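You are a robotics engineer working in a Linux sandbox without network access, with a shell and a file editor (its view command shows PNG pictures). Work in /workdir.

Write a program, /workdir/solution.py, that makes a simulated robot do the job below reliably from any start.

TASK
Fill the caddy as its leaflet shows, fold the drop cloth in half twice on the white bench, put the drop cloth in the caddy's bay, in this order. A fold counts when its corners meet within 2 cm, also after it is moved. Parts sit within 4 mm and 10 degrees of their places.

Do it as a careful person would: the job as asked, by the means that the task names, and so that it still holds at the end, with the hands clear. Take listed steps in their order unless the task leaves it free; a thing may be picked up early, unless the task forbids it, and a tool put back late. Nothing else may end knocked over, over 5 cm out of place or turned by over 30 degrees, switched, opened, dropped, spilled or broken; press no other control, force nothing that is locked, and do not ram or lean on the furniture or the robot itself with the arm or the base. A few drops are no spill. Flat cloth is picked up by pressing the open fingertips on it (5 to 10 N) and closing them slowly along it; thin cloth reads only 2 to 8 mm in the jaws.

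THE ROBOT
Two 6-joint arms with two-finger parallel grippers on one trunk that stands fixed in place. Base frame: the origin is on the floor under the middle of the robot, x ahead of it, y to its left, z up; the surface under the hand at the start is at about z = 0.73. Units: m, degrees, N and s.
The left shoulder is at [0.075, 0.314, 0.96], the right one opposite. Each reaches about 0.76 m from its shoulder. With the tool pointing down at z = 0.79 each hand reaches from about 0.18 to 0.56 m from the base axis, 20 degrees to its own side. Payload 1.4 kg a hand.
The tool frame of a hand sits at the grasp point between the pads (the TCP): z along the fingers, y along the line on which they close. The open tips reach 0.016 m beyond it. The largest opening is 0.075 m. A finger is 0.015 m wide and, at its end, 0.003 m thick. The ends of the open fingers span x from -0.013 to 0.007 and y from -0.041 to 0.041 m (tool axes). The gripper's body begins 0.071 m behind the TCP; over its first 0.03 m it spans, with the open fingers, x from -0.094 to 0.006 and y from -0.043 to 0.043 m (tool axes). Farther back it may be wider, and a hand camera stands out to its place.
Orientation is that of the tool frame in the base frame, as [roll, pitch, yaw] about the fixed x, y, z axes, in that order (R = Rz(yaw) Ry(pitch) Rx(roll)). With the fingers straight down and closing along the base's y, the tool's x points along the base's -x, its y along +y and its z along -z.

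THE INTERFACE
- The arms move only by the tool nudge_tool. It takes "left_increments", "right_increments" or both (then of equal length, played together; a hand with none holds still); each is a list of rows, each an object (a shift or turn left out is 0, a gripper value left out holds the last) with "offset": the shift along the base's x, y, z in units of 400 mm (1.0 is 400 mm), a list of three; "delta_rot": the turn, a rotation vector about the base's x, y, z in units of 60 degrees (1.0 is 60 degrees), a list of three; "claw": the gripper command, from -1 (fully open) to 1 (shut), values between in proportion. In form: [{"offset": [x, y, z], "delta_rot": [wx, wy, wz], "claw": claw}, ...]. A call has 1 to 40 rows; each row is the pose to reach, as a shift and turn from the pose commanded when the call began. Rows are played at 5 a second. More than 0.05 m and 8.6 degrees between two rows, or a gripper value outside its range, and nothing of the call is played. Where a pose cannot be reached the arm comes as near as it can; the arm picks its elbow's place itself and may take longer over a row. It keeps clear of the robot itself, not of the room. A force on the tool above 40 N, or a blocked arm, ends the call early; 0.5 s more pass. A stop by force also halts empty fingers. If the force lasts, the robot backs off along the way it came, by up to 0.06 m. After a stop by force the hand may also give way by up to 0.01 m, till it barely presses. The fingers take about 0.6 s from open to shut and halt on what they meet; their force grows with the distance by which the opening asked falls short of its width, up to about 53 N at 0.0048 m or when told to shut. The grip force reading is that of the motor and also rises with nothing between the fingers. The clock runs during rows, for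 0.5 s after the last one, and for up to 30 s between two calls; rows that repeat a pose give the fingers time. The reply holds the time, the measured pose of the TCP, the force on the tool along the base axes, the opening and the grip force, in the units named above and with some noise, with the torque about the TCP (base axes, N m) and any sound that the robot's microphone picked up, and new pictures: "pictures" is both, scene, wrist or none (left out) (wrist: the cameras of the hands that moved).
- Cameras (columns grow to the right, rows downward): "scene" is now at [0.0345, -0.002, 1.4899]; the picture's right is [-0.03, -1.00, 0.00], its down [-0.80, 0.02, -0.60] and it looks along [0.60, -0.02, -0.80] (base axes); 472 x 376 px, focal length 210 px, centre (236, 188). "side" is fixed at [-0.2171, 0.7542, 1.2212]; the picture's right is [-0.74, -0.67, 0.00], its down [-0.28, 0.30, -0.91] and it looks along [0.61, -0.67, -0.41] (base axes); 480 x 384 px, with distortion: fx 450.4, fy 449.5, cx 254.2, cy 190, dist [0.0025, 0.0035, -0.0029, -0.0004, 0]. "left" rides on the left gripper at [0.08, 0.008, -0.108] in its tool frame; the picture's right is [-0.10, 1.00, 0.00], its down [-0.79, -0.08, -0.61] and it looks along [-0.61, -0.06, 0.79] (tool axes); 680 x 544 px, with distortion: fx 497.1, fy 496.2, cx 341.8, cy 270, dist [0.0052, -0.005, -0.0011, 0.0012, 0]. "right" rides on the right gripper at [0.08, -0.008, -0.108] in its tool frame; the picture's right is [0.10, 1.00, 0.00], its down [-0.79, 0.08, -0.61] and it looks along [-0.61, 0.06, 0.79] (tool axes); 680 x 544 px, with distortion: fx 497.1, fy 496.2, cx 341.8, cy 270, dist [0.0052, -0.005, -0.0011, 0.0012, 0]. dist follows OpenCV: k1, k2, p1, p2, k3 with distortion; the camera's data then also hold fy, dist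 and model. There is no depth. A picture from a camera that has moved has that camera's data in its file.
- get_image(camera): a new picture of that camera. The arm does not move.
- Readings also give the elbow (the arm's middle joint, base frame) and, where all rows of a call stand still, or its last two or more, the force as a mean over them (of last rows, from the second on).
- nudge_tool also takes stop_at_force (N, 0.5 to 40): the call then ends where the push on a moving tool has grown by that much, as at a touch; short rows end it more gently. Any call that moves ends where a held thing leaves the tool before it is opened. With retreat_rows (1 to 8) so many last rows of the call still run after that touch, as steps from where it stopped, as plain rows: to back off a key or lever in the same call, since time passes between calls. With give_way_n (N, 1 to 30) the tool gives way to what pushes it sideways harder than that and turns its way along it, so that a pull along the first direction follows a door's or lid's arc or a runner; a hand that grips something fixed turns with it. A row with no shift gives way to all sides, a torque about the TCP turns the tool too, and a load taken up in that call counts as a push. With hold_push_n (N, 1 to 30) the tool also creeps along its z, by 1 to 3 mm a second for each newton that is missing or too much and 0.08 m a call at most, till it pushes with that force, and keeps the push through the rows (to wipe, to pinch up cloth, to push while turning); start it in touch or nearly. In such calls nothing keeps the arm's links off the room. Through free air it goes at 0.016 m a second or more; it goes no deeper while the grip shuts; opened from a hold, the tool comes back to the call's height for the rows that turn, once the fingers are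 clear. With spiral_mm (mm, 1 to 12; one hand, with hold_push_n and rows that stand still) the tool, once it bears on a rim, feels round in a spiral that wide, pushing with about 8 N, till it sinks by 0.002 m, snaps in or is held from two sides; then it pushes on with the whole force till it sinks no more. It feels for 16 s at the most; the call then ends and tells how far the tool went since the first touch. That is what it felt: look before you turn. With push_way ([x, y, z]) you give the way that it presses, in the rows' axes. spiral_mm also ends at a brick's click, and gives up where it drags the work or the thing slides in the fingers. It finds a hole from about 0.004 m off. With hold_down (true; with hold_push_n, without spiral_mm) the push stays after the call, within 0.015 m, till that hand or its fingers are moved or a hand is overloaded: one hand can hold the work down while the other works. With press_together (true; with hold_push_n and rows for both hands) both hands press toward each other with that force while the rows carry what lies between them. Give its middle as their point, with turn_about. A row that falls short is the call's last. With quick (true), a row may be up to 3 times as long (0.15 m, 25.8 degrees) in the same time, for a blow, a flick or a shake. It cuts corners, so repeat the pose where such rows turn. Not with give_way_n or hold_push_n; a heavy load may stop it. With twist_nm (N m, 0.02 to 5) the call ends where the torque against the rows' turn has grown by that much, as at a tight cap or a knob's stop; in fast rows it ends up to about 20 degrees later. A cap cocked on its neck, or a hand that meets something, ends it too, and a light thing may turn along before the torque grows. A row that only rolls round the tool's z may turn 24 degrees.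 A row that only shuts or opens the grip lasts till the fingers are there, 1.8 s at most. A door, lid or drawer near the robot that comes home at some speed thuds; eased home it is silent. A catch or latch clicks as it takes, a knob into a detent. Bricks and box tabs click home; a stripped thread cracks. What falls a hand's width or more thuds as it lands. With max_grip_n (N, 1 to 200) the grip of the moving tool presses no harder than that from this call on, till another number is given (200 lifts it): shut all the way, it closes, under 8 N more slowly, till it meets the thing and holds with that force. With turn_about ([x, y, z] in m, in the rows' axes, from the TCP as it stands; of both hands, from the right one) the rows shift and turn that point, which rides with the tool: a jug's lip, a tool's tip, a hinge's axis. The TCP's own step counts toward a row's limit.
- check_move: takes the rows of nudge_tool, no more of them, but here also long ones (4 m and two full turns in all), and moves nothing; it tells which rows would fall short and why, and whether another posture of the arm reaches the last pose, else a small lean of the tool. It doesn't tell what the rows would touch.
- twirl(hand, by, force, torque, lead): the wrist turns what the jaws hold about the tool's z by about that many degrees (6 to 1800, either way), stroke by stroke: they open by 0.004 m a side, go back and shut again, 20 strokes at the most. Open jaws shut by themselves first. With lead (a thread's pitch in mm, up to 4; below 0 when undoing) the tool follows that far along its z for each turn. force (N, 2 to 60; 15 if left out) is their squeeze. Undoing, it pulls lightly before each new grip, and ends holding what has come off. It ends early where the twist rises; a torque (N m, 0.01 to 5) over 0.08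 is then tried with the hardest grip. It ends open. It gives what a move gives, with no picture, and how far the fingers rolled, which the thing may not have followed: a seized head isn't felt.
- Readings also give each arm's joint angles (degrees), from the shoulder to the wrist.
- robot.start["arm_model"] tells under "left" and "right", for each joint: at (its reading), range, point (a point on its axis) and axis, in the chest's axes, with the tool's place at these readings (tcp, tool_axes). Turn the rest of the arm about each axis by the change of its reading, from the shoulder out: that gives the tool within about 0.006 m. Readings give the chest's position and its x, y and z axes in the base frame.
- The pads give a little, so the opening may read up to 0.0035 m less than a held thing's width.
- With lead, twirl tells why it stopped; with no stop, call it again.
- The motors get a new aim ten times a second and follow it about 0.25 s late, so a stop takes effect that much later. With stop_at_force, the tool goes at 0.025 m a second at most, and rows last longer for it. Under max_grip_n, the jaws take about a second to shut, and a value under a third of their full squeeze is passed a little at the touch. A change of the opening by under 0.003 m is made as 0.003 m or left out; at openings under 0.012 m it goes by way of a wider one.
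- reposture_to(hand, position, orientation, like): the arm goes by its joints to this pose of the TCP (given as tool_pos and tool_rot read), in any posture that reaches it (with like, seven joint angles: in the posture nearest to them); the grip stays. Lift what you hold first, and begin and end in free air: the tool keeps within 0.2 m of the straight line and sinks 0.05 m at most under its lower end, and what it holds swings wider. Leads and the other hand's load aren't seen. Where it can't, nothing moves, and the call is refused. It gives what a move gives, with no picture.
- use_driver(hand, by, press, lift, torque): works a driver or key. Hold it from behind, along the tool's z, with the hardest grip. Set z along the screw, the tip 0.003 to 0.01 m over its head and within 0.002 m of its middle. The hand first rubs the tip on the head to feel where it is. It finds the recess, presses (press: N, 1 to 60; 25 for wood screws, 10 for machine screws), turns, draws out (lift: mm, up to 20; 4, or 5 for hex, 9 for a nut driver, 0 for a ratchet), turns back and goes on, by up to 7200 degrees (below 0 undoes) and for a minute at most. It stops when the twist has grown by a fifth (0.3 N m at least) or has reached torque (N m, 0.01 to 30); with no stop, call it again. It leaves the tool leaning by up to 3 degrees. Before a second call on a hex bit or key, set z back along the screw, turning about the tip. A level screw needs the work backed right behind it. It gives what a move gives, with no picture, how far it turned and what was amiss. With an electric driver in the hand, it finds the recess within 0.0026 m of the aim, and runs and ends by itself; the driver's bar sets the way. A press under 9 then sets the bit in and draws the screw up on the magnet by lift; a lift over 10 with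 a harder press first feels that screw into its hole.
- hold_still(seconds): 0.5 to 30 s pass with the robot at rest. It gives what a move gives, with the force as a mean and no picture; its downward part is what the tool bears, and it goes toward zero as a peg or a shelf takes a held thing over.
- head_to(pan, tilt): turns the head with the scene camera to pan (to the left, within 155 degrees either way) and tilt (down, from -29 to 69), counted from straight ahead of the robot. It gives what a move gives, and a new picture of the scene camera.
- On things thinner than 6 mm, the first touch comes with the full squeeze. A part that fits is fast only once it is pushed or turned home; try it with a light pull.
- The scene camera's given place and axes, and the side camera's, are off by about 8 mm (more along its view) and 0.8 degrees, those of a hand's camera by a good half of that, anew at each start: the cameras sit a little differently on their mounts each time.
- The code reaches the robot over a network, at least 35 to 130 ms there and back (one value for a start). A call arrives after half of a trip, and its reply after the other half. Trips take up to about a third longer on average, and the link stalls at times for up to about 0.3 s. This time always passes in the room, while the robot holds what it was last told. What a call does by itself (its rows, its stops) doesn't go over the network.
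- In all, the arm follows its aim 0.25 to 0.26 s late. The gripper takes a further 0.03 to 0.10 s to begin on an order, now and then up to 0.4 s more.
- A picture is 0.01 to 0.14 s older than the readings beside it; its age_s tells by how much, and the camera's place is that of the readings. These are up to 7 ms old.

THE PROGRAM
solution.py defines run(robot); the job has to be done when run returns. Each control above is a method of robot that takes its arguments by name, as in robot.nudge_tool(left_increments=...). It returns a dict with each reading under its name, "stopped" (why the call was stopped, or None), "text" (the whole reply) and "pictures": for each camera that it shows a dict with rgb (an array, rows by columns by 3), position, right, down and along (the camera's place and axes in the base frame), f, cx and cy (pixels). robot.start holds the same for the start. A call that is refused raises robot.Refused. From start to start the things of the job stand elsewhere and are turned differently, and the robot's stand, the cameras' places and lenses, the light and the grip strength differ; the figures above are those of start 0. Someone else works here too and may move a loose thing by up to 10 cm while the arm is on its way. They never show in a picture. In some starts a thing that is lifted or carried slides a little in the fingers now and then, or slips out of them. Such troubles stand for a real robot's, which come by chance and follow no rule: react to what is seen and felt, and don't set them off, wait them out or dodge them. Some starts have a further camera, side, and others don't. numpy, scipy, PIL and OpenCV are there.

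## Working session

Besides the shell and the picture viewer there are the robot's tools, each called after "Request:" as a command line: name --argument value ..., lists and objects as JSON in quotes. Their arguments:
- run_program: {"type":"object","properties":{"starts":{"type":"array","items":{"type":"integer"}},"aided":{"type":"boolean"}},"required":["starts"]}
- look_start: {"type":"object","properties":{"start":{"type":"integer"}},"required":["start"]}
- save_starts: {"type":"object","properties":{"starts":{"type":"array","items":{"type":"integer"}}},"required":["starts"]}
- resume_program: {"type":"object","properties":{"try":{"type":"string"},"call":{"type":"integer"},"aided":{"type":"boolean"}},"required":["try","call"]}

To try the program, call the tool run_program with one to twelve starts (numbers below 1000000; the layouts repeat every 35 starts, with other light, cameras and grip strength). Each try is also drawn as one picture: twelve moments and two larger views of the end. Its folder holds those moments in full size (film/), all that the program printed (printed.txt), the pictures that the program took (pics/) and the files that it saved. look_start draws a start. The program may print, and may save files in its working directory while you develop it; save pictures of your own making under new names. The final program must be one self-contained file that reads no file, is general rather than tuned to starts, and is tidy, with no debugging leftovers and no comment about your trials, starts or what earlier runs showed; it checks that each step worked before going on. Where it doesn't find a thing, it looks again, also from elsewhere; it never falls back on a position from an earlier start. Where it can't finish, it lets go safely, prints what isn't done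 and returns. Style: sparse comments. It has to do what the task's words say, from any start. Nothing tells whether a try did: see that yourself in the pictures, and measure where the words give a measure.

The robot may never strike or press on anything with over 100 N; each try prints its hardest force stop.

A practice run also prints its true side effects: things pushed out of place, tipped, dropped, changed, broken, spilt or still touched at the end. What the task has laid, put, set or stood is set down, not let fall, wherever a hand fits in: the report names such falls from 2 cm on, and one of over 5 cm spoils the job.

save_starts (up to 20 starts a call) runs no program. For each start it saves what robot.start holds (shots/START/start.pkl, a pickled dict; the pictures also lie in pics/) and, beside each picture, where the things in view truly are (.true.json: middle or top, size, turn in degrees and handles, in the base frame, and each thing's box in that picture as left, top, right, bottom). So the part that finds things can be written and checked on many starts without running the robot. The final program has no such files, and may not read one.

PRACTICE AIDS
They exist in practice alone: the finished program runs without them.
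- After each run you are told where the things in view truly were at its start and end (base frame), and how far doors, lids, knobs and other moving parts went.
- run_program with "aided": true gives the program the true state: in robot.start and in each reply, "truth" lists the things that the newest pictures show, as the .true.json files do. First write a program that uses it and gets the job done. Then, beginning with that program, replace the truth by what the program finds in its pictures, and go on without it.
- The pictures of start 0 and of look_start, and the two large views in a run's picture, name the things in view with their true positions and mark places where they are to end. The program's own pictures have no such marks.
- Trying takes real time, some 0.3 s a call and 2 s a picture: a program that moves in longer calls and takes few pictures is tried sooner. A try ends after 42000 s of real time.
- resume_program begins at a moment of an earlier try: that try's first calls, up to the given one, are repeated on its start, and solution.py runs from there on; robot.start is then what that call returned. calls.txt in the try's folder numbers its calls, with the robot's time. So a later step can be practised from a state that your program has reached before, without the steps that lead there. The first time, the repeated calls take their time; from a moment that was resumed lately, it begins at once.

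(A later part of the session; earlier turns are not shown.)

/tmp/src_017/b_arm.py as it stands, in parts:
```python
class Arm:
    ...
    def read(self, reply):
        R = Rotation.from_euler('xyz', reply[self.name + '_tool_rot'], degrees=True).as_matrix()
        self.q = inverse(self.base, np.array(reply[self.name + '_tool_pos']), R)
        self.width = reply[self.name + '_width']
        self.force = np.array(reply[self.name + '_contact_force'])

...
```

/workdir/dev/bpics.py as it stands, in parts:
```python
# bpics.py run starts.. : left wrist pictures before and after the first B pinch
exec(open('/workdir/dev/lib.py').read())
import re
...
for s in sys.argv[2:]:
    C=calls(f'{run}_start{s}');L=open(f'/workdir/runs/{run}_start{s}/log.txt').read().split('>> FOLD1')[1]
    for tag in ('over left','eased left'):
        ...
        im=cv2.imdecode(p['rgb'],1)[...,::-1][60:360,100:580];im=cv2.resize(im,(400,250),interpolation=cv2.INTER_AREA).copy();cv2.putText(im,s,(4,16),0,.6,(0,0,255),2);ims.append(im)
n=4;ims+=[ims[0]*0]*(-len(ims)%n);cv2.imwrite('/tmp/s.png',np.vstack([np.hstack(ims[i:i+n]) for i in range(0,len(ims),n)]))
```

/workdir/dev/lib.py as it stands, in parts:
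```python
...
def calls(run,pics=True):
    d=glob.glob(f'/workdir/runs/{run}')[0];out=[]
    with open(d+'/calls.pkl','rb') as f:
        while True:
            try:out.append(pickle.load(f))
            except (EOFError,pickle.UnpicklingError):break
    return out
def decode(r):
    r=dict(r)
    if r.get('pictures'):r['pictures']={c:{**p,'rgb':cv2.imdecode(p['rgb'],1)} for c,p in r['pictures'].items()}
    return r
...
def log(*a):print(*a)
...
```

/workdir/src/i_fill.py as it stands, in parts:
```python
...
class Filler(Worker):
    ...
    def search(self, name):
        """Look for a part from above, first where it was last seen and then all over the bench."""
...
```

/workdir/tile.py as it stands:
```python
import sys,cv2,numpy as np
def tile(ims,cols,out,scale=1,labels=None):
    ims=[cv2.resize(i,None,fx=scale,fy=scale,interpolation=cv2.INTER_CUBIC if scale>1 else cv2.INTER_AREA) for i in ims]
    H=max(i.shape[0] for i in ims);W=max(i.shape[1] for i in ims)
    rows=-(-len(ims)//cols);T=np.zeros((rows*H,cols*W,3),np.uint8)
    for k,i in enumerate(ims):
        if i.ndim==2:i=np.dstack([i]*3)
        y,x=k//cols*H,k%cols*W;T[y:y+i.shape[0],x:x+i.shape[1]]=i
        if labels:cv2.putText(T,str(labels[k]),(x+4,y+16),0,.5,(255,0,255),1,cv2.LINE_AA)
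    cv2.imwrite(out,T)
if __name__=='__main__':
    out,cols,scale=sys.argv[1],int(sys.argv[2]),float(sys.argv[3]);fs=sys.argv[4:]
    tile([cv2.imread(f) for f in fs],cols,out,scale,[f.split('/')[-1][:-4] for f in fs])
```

```bash
cd /workdir && for d in runs/026_start*; do s=${d##*start}; grep -E ">> (TRIAL|skipped)|Error|Trouble:" $d/log.txt | sed "s/^ *>> TRIAL/s$s/" | cut -c1-200; done | sort -k4,4 -k6,6 -k2,2
```

```text
s1 0 o 49 rise 0 inset 13 off [2,-1,2] jam 3.2 w 3.2 z 6 stops 0 up w 3.2 top [22,19] bottom [19,19] lateral [1,2]
s10 0 o 49 rise 0 inset 18 off [-4,-2,0] jam 5.3 w 2.3 z 7 stops 0 up w 2.3 top [3,21] bottom [2,20] lateral [-1,1]
s19 1 o 49 rise 0 inset 18 off [0,1,2] jam 4.6 w 1.9 z 6 stops 0 up w 1.9 top [15,-1] bottom [5,0] lateral [-10,17]
s8 1 o 49 rise 0 inset 13 off [-1,0,1] jam 8.0 w 7.6 z 6 stops 0 up w 7.4 top [26,-4] bottom [18,-3] lateral [-2,11]
s12 2 o 49 rise 0 inset 18 off [-1,-1,1] jam 3.2 w 3.2 z 5 stops 0 up w 3.2 top [-10,17] bottom [-10,22] lateral [-1,15]
s2 2 o 49 rise 0 inset 13 off [0,1,1] jam 2.2 w 2.2 z 5 stops 0 up w 2.2 top [-5,18] bottom [-3,4] lateral [-24,3]
s15 0 o 49 rise 3 inset 18 off [0,1,1] jam 14.4 w 4.2 z 7 stops 0 up w 4.2 top [22,23] bottom [20,20] lateral [1,2]
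s5 0 o 49 rise 3 inset 13 off [-1,0,1] jam 14.5 w 3.0 z 5 stops 0 up w 3.0 top [43,14] bottom [24,14] lateral [0,0]
s13 1 o 49 rise 3 inset 18 off [-1,1,0] jam 14.7 w 2.0 z 8 stops 0 up w 2.0 top [12,2] bottom [14,3] lateral [-25,23]
s3 1 o 49 rise 3 inset 13 off [-1,2,1] jam 14.8 w 2.3 z 8 stops 0 up w 2.3 top [15,-10] bottom [10,-6] lateral [1,30]
s16 2 o 49 rise 3 inset 18 off [-1,1,0] jam 14.3 w 3.6 z 8 stops 0 up w 3.6 top [-18,20] bottom [-17,29] lateral [-2,17]
s7 2 o 49 rise 3 inset 13 off [-1,-1,1] jam 14.7 w 2.2 z 7 stops 0 up w 2.2 top [-12,13] bottom [-8,7] lateral [-27,9]
s12 0 o 53 rise 0 inset 18 off [-1,-1,1] jam 3.8 w 3.8 z 5 stops 0 up w 3.8 top [22,35] bottom [21,23] lateral [2,2]
s2 0 o 53 rise 0 inset 13 off [1,2,1] jam 3.9 w 3.6 z 5 stops 2 up w 3.6 top [22,22] bottom [19,19] lateral [2,1]
s15 1 o 53 rise 0 inset 18 off [0,1,1] jam 6.8 w 3.8 z 6 stops 0 up w 3.8 top [24,-4] bottom [22,-3] lateral [-1,7]
s5 1 o 53 rise 0 inset 13 off [0,1,1] jam 8.9 w 8.6 z 5 stops 0 up w 8.6 top [19,-1] bottom [22,-2] lateral [-14,-2]
s13 2 o 53 rise 0 inset 18 off [0,0,-1] jam 7.3 w 2.7 z 3 stops 0 up w 2.7 top [1,19] bottom [2,27] lateral [-34,21]
s3 2 o 53 rise 0 inset 13 off [1,0,1] jam 3.4 w 3.4 z 4 stops 0 up w 3.4 top [-7,18] bottom [-3,22] lateral [-2,27]
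s16 0 o 53 rise 3 inset 18 off [-1,-1,0] jam 20.3 w 8.5 z 6 stops 0 up w 8.5 top [23,28] bottom [20,19] lateral [4,4]
s7 0 o 53 rise 3 inset 13 off [2,-1,0] jam 19.5 w 2.2 z 7 stops 0 up w 2.2 top [17,21] bottom [7,17] lateral [0,1]
s1 1 o 53 rise 3 inset 13 off [1,1,1] jam 19.5 w 3.2 z 7 stops 0 up w 3.2 top [21,-8] bottom [14,-7] lateral [-1,3]
s10 1 o 53 rise 3 inset 18 off [0,-1,1] jam 18.6 w 3.8 z 6 stops 0 up w 3.8 top [33,-9] bottom [22,-7] lateral [-2,9]
s19 2 o 53 rise 3 inset 18 off [1,1,2] jam 19.2 w 6.5 z 8 stops 0 up w 3.0 top [-3,15] bottom [-2,21] lateral [-23,16]
s8 2 o 53 rise 3 inset 13 off [3,1,2] jam 19.8 w 3.5 z 11 stops 0 up w 3.5 top [-8,26] bottom [-8,27] lateral [-21,10]
s13 0 o 57 rise 0 inset 18 off [-1,1,0] jam 9.5 w 9.0 z 4 stops 0 up w 2.7 top [36,20] bottom [22,21] lateral [-2,-1]
s3 0 o 57 rise 0 inset 13 off [-2,1,1] jam 9.6 w 9.6 z 5 stops 0 up w 3.4 top [23,28] bottom [21,22] lateral [2,3]
s16 1 o 57 rise 0 inset 18 off [0,0,0] jam 3.6 w 3.5 z 4 stops 1 up w 3.5 top [31,-4] bottom [23,-4] lateral [2,16]
s7 1 o 57 rise 0 inset 13 off [0,0,0] jam 6.7 w 6.1 z 6 stops 0 up w 3.2 top [33,2] bottom [20,5] lateral [-21,11]
s1 2 o 57 rise 0 inset 13 off [2,0,2] jam 9.0 w 8.6 z 6 stops 0 up w 3.2 top [-8,24] bottom [-8,29] lateral [-1,3]
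s10 2 o 57 rise 0 inset 18 off [-2,-2,0] jam 9.9 w 9.5 z 4 stops 0 up w 9.5 top [1,23] bottom [0,23] lateral [-13,9]
s19 0 o 57 rise 3 inset 18 off [1,0,2] jam 23.2 w 8.6 z 9 stops 0 up w 8.6 top [19,32] bottom [18,21] lateral [1,1]
s8 0 o 57 rise 3 inset 13 off [-1,1,2] jam 23.9 w 8.5 z 8 stops 0 up w 8.5 top [15,35] bottom [13,27] lateral [2,2]
s12 1 o 57 rise 3 inset 18 off [-2,0,1] jam 23.8 w 8.0 z 6 stops 0 up w 7.6 top [26,-7] bottom [22,-7] lateral [1,16]
s2 1 o 57 rise 3 inset 13 off [-2,1,1] jam 23.8 w 8.4 z 5 stops 0 up w 8.1 top [28,-7] bottom [14,-6] lateral [-1,3]
s15 2 o 57 rise 3 inset 18 off [-2,1,1] jam 22.4 w 3.4 z 6 stops 0 up w 3.4 top [-12,25] bottom [-11,22] lateral [-1,7]
s5 2 o 57 rise 3 inset 13 off [0,0,1] jam 23.4 w 8.9 z 9 stops 0 up w 8.9 top [-8,20] bottom [-6,20] lateral [-24,-1]
```

```bash
cd /workdir && export OMP_NUM_THREADS=1
cat > /tmp/p.py <<'E'
exec(open('/workdir/dev/lib.py').read())
import re
ims=[]
for s in (1,3,5,7,8,13):
    C=calls(f'025_start{s}');L=open(f'/workdir/runs/025_start{s}/log.txt').read().split('>> FOLD1')[1]
    i=int(re.search(r'(\d+) over right',L).group(1));p=C[i][2]['pictures']['right']
    im=cv2.imdecode(p['rgb'],1)[...,::-1][0:500,40:640];im=cv2.resize(im,(480,400),interpolation=cv2.INTER_AREA).copy();cv2.putText(im,str(s),(4,16),0,.6,(0,0,255),2);ims.append(im)
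n=3;cv2.imwrite('/tmp/s.png',np.vstack([np.hstack(ims[i:i+n]) for i in range(0,len(ims),n)]))
E
python /tmp/p.py
```

```text
(no output)
```

View /tmp/s.png

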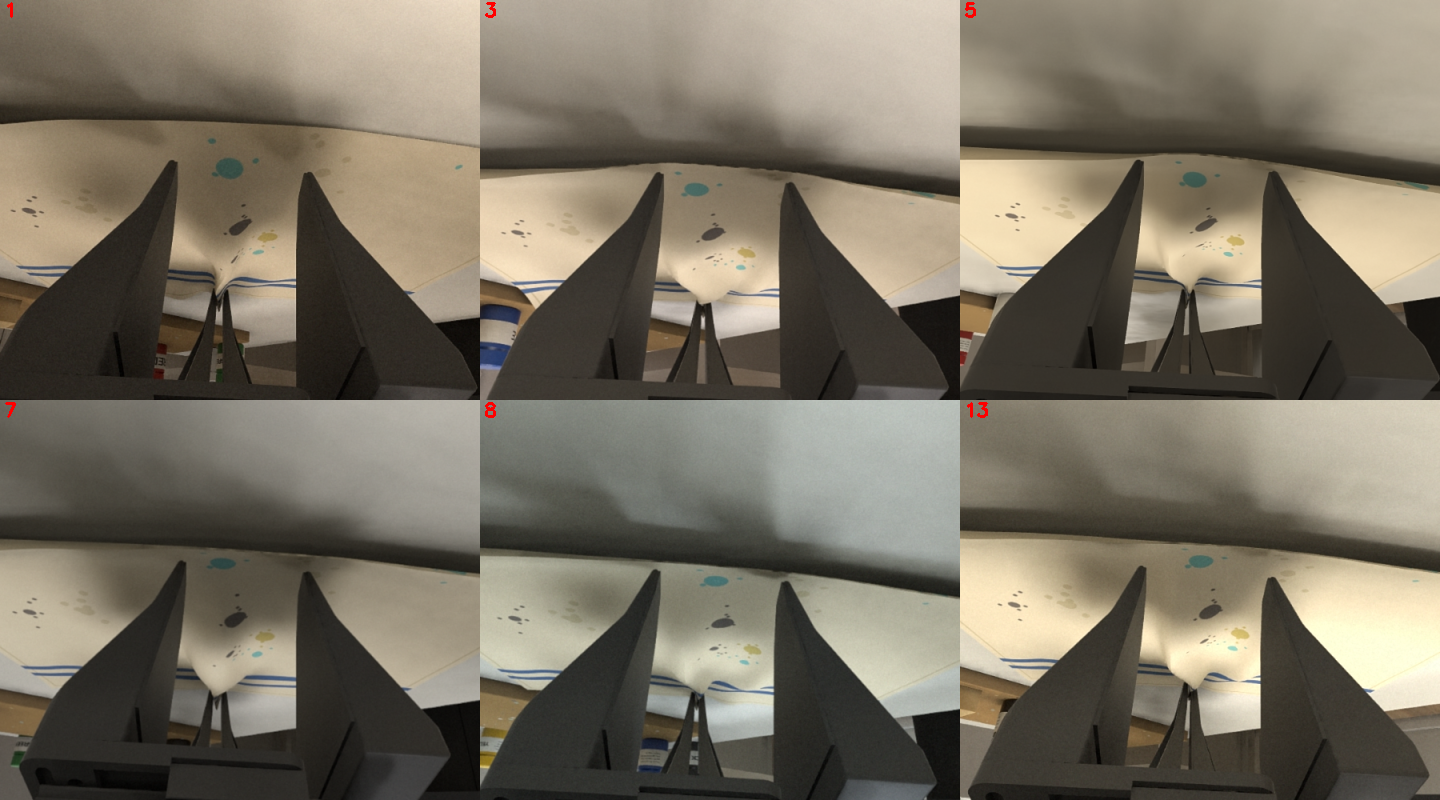

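```bash
cd /workdir; ls; ls src dev; wc -l src/*.py
```

```text
__pycache__
dev
exp
mk.sh
pics
runs
shots
solution.py
src
start0
states
tile.py
v
dev:
bpics.py
cal0.pkl
cal1.pkl
cal7.pkl
dc.sh
dry.py
dry2.py
dry3.py
dry_fill.py
dryc.py
ends.py
fake.py
grid.py
hang.py
lagdata.py
lib.py
mkstates.py
plan_view.py
rec.py
res.sh
sheet.py
show_sv.py
t_cal.py
t_find.py
t_held.py
t_kin.py
t_kin2.py
t_plan.py
t_room.py
t_site.py
t_sv.py
x1.py
x10.py
x11.py
x12.py
x13.py
x14.py
x15.py
x16.py
x17.py
x18.py
x2.py
x3.py
x4.py
x5.py
x6.py
x7.py
x8.py
x9.py
xb.py
xd.py
xq.py
xs.py
xt.py
y1.py
y2.py
y3.py
y4.py

src:
a_base.py
b_arm.py
c_view.py
d_marks.py
e_world.py
f_hands.py
g_parts.py
h_grasp.py
i_fill.py
p_cloth.py
  119 src/a_base.py
  241 src/b_arm.py
  193 src/c_view.py
  198 src/d_marks.py
  170 src/e_world.py
  150 src/f_hands.py
  269 src/g_parts.py
  143 src/h_grasp.py
  321 src/i_fill.py
   54 src/p_cloth.py
 1858 total
```

```bash
cd /workdir; cat dev/xd.py; cat dev/x17.py; cat dev/x18.py
```

```text
exec(open('/workdir/dev/xs.py').read())
CX = .405; RNG = np.random.default_rng(0)
def first(w, c1=-50):
    sh = w.world.sheet; hx, hy = Sheet.HALF; ex, ey = sh.frame[1].T[:2]; w.park(*w.arms); low, high = room(w)
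    C = np.array([max(CX, sh.place[0] - .075), np.clip(0, low + .19, max(high - .18, low + .19)), BENCH]); way = level(radians(c1))
    pinch(w, [Nip(a, sh.world([0, a.side * (hy - .016), .001]), bearing(-a.side * ey), .042, 15) for a in w.arms])
    drape(w, w.arms, hx - .014, C + way * .085, way, radians(c1) - sh.place[2], 35, lead=.04, drag=.03)
    c = show(w, 'FOLD1', ('side', 'scene')); side = np.cross(UP, way); log('   >> FOLD1', ints([(c[0] - c[3]) @ np.c_[way, side], (c[1] - c[2]) @ np.c_[way, side]]))
    if fake(w): c = np.array([C - .1 * way + s * .147 * side for s in (1, -1, -1, 1)])
    return c
def pair(w, tips, wishes, sigmas, width, count=500):
    mean, spread_ = np.zeros((2, 1, 3)), 1.2; arms = list(tips)
    for _ in range(4):
        d = mean + spread_ * RNG.normal(size=(2, count, 3)); att = np.array(wishes)[:, None] + d * radians(sigmas)[:, None]
        q = {h: h.joints(*tip_pose(tips[h], x)) for h, x in zip(arms, att)}
        lack = np.max([.024 - arms_gap(q, width)] + [want(w.world, h, tips[h], x, width) for h, x in zip(arms, att)], 0); i = ((d ** 2).sum((0, 2)) + 600 * lack).argsort()[:40]
        mean, spread_ = d[:, i].mean(1, keepdims=True), d[:, i].std(1, keepdims=True) + .05
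    log('   GAPS pair %.3f' % lack[i[0]], np.degrees(att[:, i[0]] - wishes).round().tolist()); return att[:, i[0]]
def nip(w, n, force, staged, holder=None):
    a = n.a; tips, wishes = {a: [n.point + .03 * UP, n.point]}, {a: [n.wish] * 2}
    if holder: tips[holder], wishes[holder] = [tip_now(holder)] * 2, [heading_now(holder)] * 2
    weights = np.array([[[3, .5, .5]] * 2, [[20] * 3] * 2])[:len(tips)]
    pose = tip_pose(n.point, attitude_of(plan(w, {h: np.array(t) for h, t in tips.items()}, wishes, weights, .04, {a: 0})[a][1][1])); at = lambda dz: a.raised(*pose, pose[0][2] + dz)
    if holder: sidle(w, a, at(.04), openings={a: n.opening})
    elif norm(a.pose()[0] - pose[0]) > .07: w.travel({a: at(.05)}, openings={a: n.opening})
    w.reach({a: at(.016)}, tries=1, openings={a: n.opening}); w.reach({a: at(.007)}, .0012, speed=.25, pictures='wrist'); note(w, 'over', a)
    w.move({a: a.line([(pose[0] - .004 * UP, pose[1])])}, .15, free=False); note(w, 'touched', a); end = .011 if staged else 0
    for attempt in range(3):
        w.send({a: list(np.linspace(a.aim, push_aim(a, -force * UP), 4)[1:])}, {a: min(a.width, n.opening)}, max_grip_n=200); note(w, 'pressed', a)
        if attempt == 0: p, R = a.pose(); log('   >> pressed off', ints((tip_now(a) - n.point) @ np.c_[level(n.heading), level(n.heading + pi / 2), UP]), 'slope', ints(R[2, 1] * n.opening), 'lean %.0f' % np.degrees(np.arccos(-R[2, 2])))
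        k = max(2, round(6 * (a.width - end) / .042)); ok = w.send({a: [a.aim] * k}, {a: np.linspace(min(a.width, n.opening), end, k + 1)[1:]}); note(w, 'closed', a)
        if ok or a.width < end + .004: break
    if staged: w.send({a: list(np.linspace(a.aim, a.lead([a.joints(a.pose()[0] + .003 * UP, a.pose()[1])])[0], 3))}); w.grip({a: 0}, 2, pictures='wrist')
    else: w.send({a: list(np.linspace(a.aim, a.q + a.lag[:, 0], 3))}, {a: 0}, pictures='wrist')
    note(w, 'eased', a); log('   >> nipped', a.name, 'w', a.width, 'z', ints(tip_now(a)[2] - BENCH), 'stops', attempt)
def axes_of(c): side = unit((c[0] + c[3] - c[1] - c[2]) * [1, 1, 0]); return np.cross(side, UP), side
def offsets(c): way, side = axes_of(c); return np.array([(c[0] - c[3]) @ np.c_[way, side], (c[1] - c[2]) @ np.c_[way, side]])
def smooth(w, mid, way, side):
    a = w.left; p, R = a.pose(); w.grip({a: .02}, 2); w.move({a: a.line([(p - .045 * R[:, 2], R)])}, .4)
    tips = {h: mid + .018 * way + h.side * .085 * side for h in w.arms}; att = dict(zip(tips, pair(w, tips, [attitude(bearing(tips[h] - h.base), .15) for h in tips], np.array([[40, 12, 12]] * 2), 0.)))
    at = lambda out, z: {h: tip_pose(tips[h] + out * h.side * side + z * UP, att[h]) for h in tips}
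    w.reach({a: at(0, .04)[a]}, tries=1, openings={a: 0}); sidle(w, w.right, at(0, .04)[w.right], openings={w.right: 0}); w.reach(at(0, .008), tries=1)
    w.move({h: h.line([pose]) for h, pose in at(0, -.004).items()}, .15, free=False); goal = {h: push_aim(h, -5 * UP) for h in tips}; w.send({h: list(np.linspace(h.aim, goal[h], 3)) for h in tips})
    dq = {h: h.joints(*at(.036, 0)[h]) - h.joints(*at(0, 0)[h]) for h in tips}; w.send({h: list(goal[h] + np.outer(np.arange(1, 8) / 7, dq[h])) for h in tips}); note(w, 'smoothed'); w.ease(*tips)
    w.move({h: h.line([(h.pose()[0] + .05 * UP, h.pose()[1])]) for h in tips}, .4, pictures='wrist'); w.park(w.right)
def site(w):
    s = sites(np.arange(.31, .38, .015), np.arange(-.12, .12, .015), np.arange(-45, 1, 7.5)); world = w.world
    g = np.array([s.at(x, y) for x in np.linspace(-.01, .21, 9) for y in np.linspace(-.05, .155, 9)]); _, _, board, caddy = world.regions(g)
    cost = 6 * board.mean(0) + 100 * np.maximum(0, world.sheet.place[0] - .225 - g[..., 0].min(0)) + 150 * np.maximum(0, .012 - world.distance(g + .03 * UP).min(0)) + 20 * caddy.mean(0)
    C = np.min([100 * want(world, w.right, s.at(.178, .128, .009), s.attitude(h, lean, 60), 0.) + lean / 40 + (180 - h) / 60 for h in (165, 145, 125) for lean in (0, 15, 30, 40)], 0)
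    M = 100 * np.max([want(world, w.right, s.at(*p), s.attitude(35, 42, 35), .07) for p in ((.03, .02, .016), (0, 0, .04))], 0)
    total = cost + C + M + 2 * np.abs(s.angle - radians(-10)) + 10 * np.abs(s.K[:, 0] - .34); i = total.argmin()
    log('   GAPS SITE', s.K[i][:2], '%.0f' % np.degrees(s.angle[i]), 'ground %.2f C %.2f M %.2f' % (cost[i], C[i], M[i])); return s[i]
def second(w, c, opening, force, staged, inset, always=False):
    a, b = w.right, w.left; w.park(a)
    for attempt in range(3):
        way, side = axes_of(c); mid = at_height(c.mean(0), BENCH + .002); before = offsets(c); strip = np.abs(before[:, 0]).mean() / 2
        nip(w, Nip(b, mid + (strip + inset) * way, bearing(way), opening, 25), force, staged)
        d = show(w, 'B', ('side', 'scene')); d = c if fake(w) else d; drawn = (d - c) @ side * [-1, 1, 1, -1]; log('   >> B', (opening, force, staged, inset), 'top', ints(drawn[:2]), 'bottom', ints(drawn[[3, 2]]), 'now', ints(offsets(d)))
        if np.abs(drawn[:2] - drawn[[3, 2]]).max() < .008 and b.width > .0015 and not (always and attempt == 0) or attempt == 2: break
        smooth(w, mid, way, side); d = show(w, 'smooth', ('side', 'scene')); c = c if fake(w) else d; log('   >> smoothed', ints(offsets(c)), 'lengths', ints([norm(c[0] - c[1]), norm(c[3] - c[2])]))
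    nip(w, Nip(a, mid + .177 * way + .001 * UP, bearing(-way), .044, 25), 10, staged, b); S = site(w)
    drape(w, [a, b], .128, S.at(.095, .135), S.n, S.angle - bearing(way), 15, lead=.04, drag=.025, keep=(b,))
    c = say(w, 'FOLD2', S.n)
    if fake(w): return S
    if spread(c) > 60: raise Trouble('fold 2 too bad')
    log('   >> K', ints(S.local(c)), 'left tip', ints(S.local(tip_now(b))), 'w', b.width); K = at_height(c.mean(0), BENCH); return Site(K, bearing(tip_now(b) - .012 * S.e - K) - pi / 2)
def flap(w, S, beta, extra, z, depth, pitch):
    a, b = w.right, w.left; n, e = S.e, S.n; beta = radians(beta); h = level(bearing(e) - beta); across = np.cross(UP, h); P = tip_now(b); L = (P - S.K) @ e + .003; inset = (P - S.K) @ n; axes = np.c_[h, across, UP]
    top = S.K + (L * cos(beta) + inset * sin(beta)) * h + (L * sin(beta) - inset * cos(beta) + extra) * UP; G = S.K + (depth + (z - extra) * cos(beta)) / sin(beta) * h + z * UP; now = heading_now(b)
    A, B = pair(w, {a: G, b: top}, [attitude(bearing(h), radians(pitch)), attitude(bearing(h) - .3, radians(25), bearing(h) + pi)], np.array([[10, 10, 8], [30, 30, 30]]), .07)
    w.travel({a: w.viewpoint(a, S.K, .24, 0, 20, lowest=.86) or w.parking(a)}, pictures='wrist') if False else None
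    sidle(w, a, tip_pose(G - .07 * h + .07 * UP, A - np.r_[0, .3 * h[:2]]), openings={a: OPEN}, pictures='wrist')
    up = [tip_pose(P + t * (top - P), now + t * (B - now)) for t in (0, .25, .5, .75, 1)]
    w.move({b: b.line(up[1:])}, .4); w.reach({b: up[-1]}, .002, tries=1, pictures='both'); c = show(w, 'flap', ('side',)); log('   >> flap', (np.degrees(beta).round(), extra, z, depth, pitch), 'L', ints(L), spread(c), ints((c - S.K) @ axes))
    w.reach({a: tip_pose(G - .032 * h + .02 * UP, A)}, .003, tries=1, pictures='both'); w.reach({a: tip_pose(G, A)}, .002, tries=2, speed=.3, pictures='wrist'); note(w, 'astride', a)
    c = show(w, 'astride', ('side',)); log('   >> astride', ints((c - S.K) @ axes), 'tip', ints((tip_now(a) - S.K) @ axes))
    w.send({a: [a.aim] * 6}, {a: np.linspace(OPEN, 0, 7)[1:]}, max_grip_n=200); w.grip({a: 0}, 2, pictures='wrist')
    c = show(w, 'held', ('side',)); log('   >> HELD', spread(c), 'w', a.width, ints((c - tip_now(a)) @ a.pose()[1]))
    w.move({b: b.line([up[3], up[2], up[1]])}, .5); w.grip({b: .024}, 2); p, R = b.pose(); w.move({b: b.line([(p - .025 * R[:, 2] + .01 * e, R), b.raised(p + .03 * e, R, p[2] + .06)])}, .5); w.park(b)
    if a.width < .0012: raise Trouble('empty')
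def lay_way(w, K, e, n, floor, lean, twist):
    a = w.right; u = unit(.18 * n + .115 * e); flip = np.cross(e, n)[2]; hang = .212; end = at_height(K + .033 * e + .02 * n, floor + .011); begin = end + (hang - .03) * u
    h1 = near(a, end, bearing(u) - flip * pi / 2); back = -radians(twist) * level(h1)[:2]; here, now = tip_now(a), heading_now(a); top = BENCH + hang + (.03 if floor == BENCH else .09); z0 = floor + hang
    over = here + .07 * unit(np.r_[now[1:], 0])
    tips = [here] + [at_height(here + t * (over - here), here[2] + t * (top - here[2])) for t in (.33, .66, 1)] + [at_height(over + t * (begin - over), top) for t in (.33, .66, 1)] + [at_height(begin, z0 - .005)]
    tips += [at_height(begin + t * (end - begin), z0 - .005 + f * (end[2] - z0 + .005)) for t, f in ((.2, .15), (.5, .45), (.8, .78), (1, 1))] + [end - .02 * u + .035 * UP]
    wishes = [now] + [np.r_[now[0], t * now[1:]] for t in (.8, .55, .3)] + [np.r_[now[0] + t * (h1 - now[0]), .3 * (1 - t) * now[1:] + t * (.4 * u[:2] + back)] for t in (.33, .66, 1, 1)] + [np.r_[h1, (.4 + t * (radians(lean) - .4)) * u[:2] + back] for t in (0, .3, .7, 1, 1)]
    weights = np.full((13, 3), .4); weights[:, 0] = 1; weights[0] = 10; weights[11] = 1.5, 1, 1
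    poses, lack = fit_attitudes(w.world, {a: np.array(tips)}, {a: np.array(wishes)}, weights, .01); p, R = poses[a]; d = attitude_of(R[11]) - wishes[11]; d[0] = wrap(d[0])
    log('   GAPS lay %.3f flip %d dev' % (lack, round(flip)), np.degrees(d).round()); return 100 * lack + abs(d[0]) + norm(d[1:]), p, R, u, e
def put(w, cost, p, R, u, e, tag, keep):
    a = w.right; first = 1
    if cost > 3.5: raise Trouble('no lay')
    for last, speed, step in ((3, .5, 'hang'), (7, .5, 'over'), (11, .35, 'laid')):
        w.move({a: a.line(list(zip(p[first:last + 1], R[first:last + 1])))}, speed, rest=2 * (step == 'hang'), pictures='both' if step != 'over' else 'none'); first = last + 1; note(w, step, a)
        if step != 'over': say(w, step + ' w %.4f' % a.width, e)
    got = np.degrees(heading_now(a)[1:] @ u[:2]); w.grip({a: .016}, 2); q, S = a.pose()
    if not keep: w.move({a: a.line([(q - .025 * S[:, 2], S), (p[12], R[12])])}, .3, pictures='wrist')
    c = say(w, f'{tag} got {got:.0f}', e)
    if keep: w.grip({a: 0}, 3)
    return c
def finish(w, S, lean, twist):
    a = w.right; cad = w.world.caddy; ex, ey = cad.frame[1].T[:2]; bay = cad.world([0, .055, 0])
    put(w, *lay_way(w, S.K, S.n, S.e, BENCH, lean, twist), 'BENCH', True)
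    options = [lay_way(w, bay - .065 * e - .09 * n, e, n, BENCH + Caddy.FLOOR, lean, twist) for e in (ex, -ex) for n in (ey, -ey)]
    best = min(options, key=lambda o: o[0]); log('   >> bay cost', [round(float(o[0]), 2) for o in options])
    c = put(w, *best, 'BAY', False); log('   >> in bay', ints(cad.local(c) - [0, .055, 0]))
    w.travel({a: w.viewpoint(a, bay, .36, 0, 0, lowest=.88)}, pictures='wrist')
exec(open('/workdir/dev/xd.py').read())
B = [(.042, 12, False, .012), (.046, 12, True, .012), (.046, 9, False, .014), (.043, 15, True, .011), (.044, 9, True, .015)]
M = [(55, .004, .016, .02, 42), (45, .004, .014, .018, 42), (55, .014, .02, .022, 48), (45, .012, .018, .02, 48)]
def run(robot):
    w = setup(robot); t0 = time.time(); w.robot.head_to(pan=0, tilt=60); k = (1, 2, 3, 5, 7, 8, 12, 13, 15, 16).index(START)
    for name in Caddy.HOLES: w.world.parts['seat', name] = w.world.seat(name)
    try:
        S = second(w, first(w), *B[k % 5], always=k in (0, 6)); flap(w, S, *M[k % 4]); finish(w, S, 45, (0, 20)[k // 2 % 2])
    except Exception: log(traceback.format_exc()); print('ERR')
    finally: log('real %.0f sim %.0f' % (time.time() - t0, w.reply['time']))
exec(open('/workdir/dev/xd.py').read())
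def trial(w, point, way, opening, force, rise):
    a = w.left; n = Nip(a, point, bearing(way), opening, 25)
    pose = tip_pose(n.point, attitude_of(plan(w, {a: np.array([n.point + .03 * UP, n.point])}, {a: [n.wish] * 2}, [3, .5, .5], .04, {a: 0})[a][1][1])); at = lambda dz: a.raised(*pose, pose[0][2] + dz)
    if norm(a.pose()[0] - pose[0]) > .05: w.travel({a: at(.04)}, openings={a: opening})
    w.reach({a: at(.016)}, tries=1, openings={a: opening}); w.reach({a: at(.007)}, .0012, speed=.25)
    w.move({a: a.line([(pose[0] - .004 * UP, pose[1])])}, .15, free=False); end = opening - .033 if rise else 0; off = None
    for attempt in range(3):
        w.send({a: list(np.linspace(a.aim, push_aim(a, -force * UP), 4)[1:])}, {a: min(a.width, opening)}, max_grip_n=200, pictures='none' if attempt else 'wrist'); note(w, 'pressed', a)
        if off is None: off = ints((tip_now(a) - n.point) @ np.c_[level(n.heading), level(n.heading + pi / 2), UP])
        k = max(2, round(6 * (a.width - end) / .042)); ok = w.send({a: [a.aim] * k}, {a: np.linspace(min(a.width, opening), end, k + 1)[1:]}, pictures='wrist'); note(w, 'closed', a)
        if ok or a.width < end + .004: break
    jam = a.width
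    if rise: w.send({a: list(np.linspace(a.aim, a.lead([a.joints(a.pose()[0] + rise * UP, a.pose()[1])])[0], 3))}); w.grip({a: 0}, 3)
    else: w.send({a: list(np.linspace(a.aim, a.q + a.lag[:, 0], 3))}, {a: 0}); w.grip({a: 0}, 2)
    note(w, 'eased', a); return f'off {off} jam {1000 * jam:.1f} w {1000 * a.width:.1f} z {ints(tip_now(a)[2] - BENCH)} stops {attempt}'
def run(robot):
    w = setup(robot); t0 = time.time(); w.robot.head_to(pan=0, tilt=60); k = (1, 2, 3, 5, 7, 8, 10, 12, 13, 15, 16, 19).index(START)
    try:
        c = first(w); a = w.left; w.park(w.right)
        for j in range(3):
            side = unit((c[3] - c[2]) * [1, 1, 0]) if j == 0 else side; way = np.cross(side, UP)
            at = at_height(((c[2] + c[3]) / 2, c[3] - .063 * side, c[2] + .063 * side)[j], BENCH + .002)
            opening = (.049, .053, .057)[(k + j) % 3]; rise = (0, .003)[(k // 3 + j) % 2]; inset = (.013, .018)[k // 6]
            try: text = trial(w, at + inset * way, way, opening, 12, rise)
            except Trouble as t: log('   >> skipped', t); continue
            d = show(w, 'pinched'); d = c if fake(w) else d; m = (d - c) @ side * [-1, 1, 1, -1]
            p, R = a.pose(); w.move({a: a.line([(p + .03 * UP, R)])}, .4, pictures='wrist'); note(w, 'lifted', a)
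            log('   >> TRIAL', j, 'o', ints(opening), 'rise', ints(rise), 'inset', ints(inset), text, 'up w %.1f' % (1000 * a.width), 'top', ints(m[[0, 1]]), 'bottom', ints(m[[3, 2]]), 'lateral', ints(offsets(c)[:, 1]))
            if j == 2: break
            w.move({a: a.line([(p + .002 * UP, R)])}, .4); w.grip({a: .016}, 2); w.move({a: a.line([(p - .04 * R[:, 2], R)])}, .4)
            if not fake(w): c = show(w, 'free')
    except Exception: log(traceback.format_exc()); print('ERR')
    finally: log('real %.0f sim %.0f' % (time.time() - t0, w.reply['time']))
```

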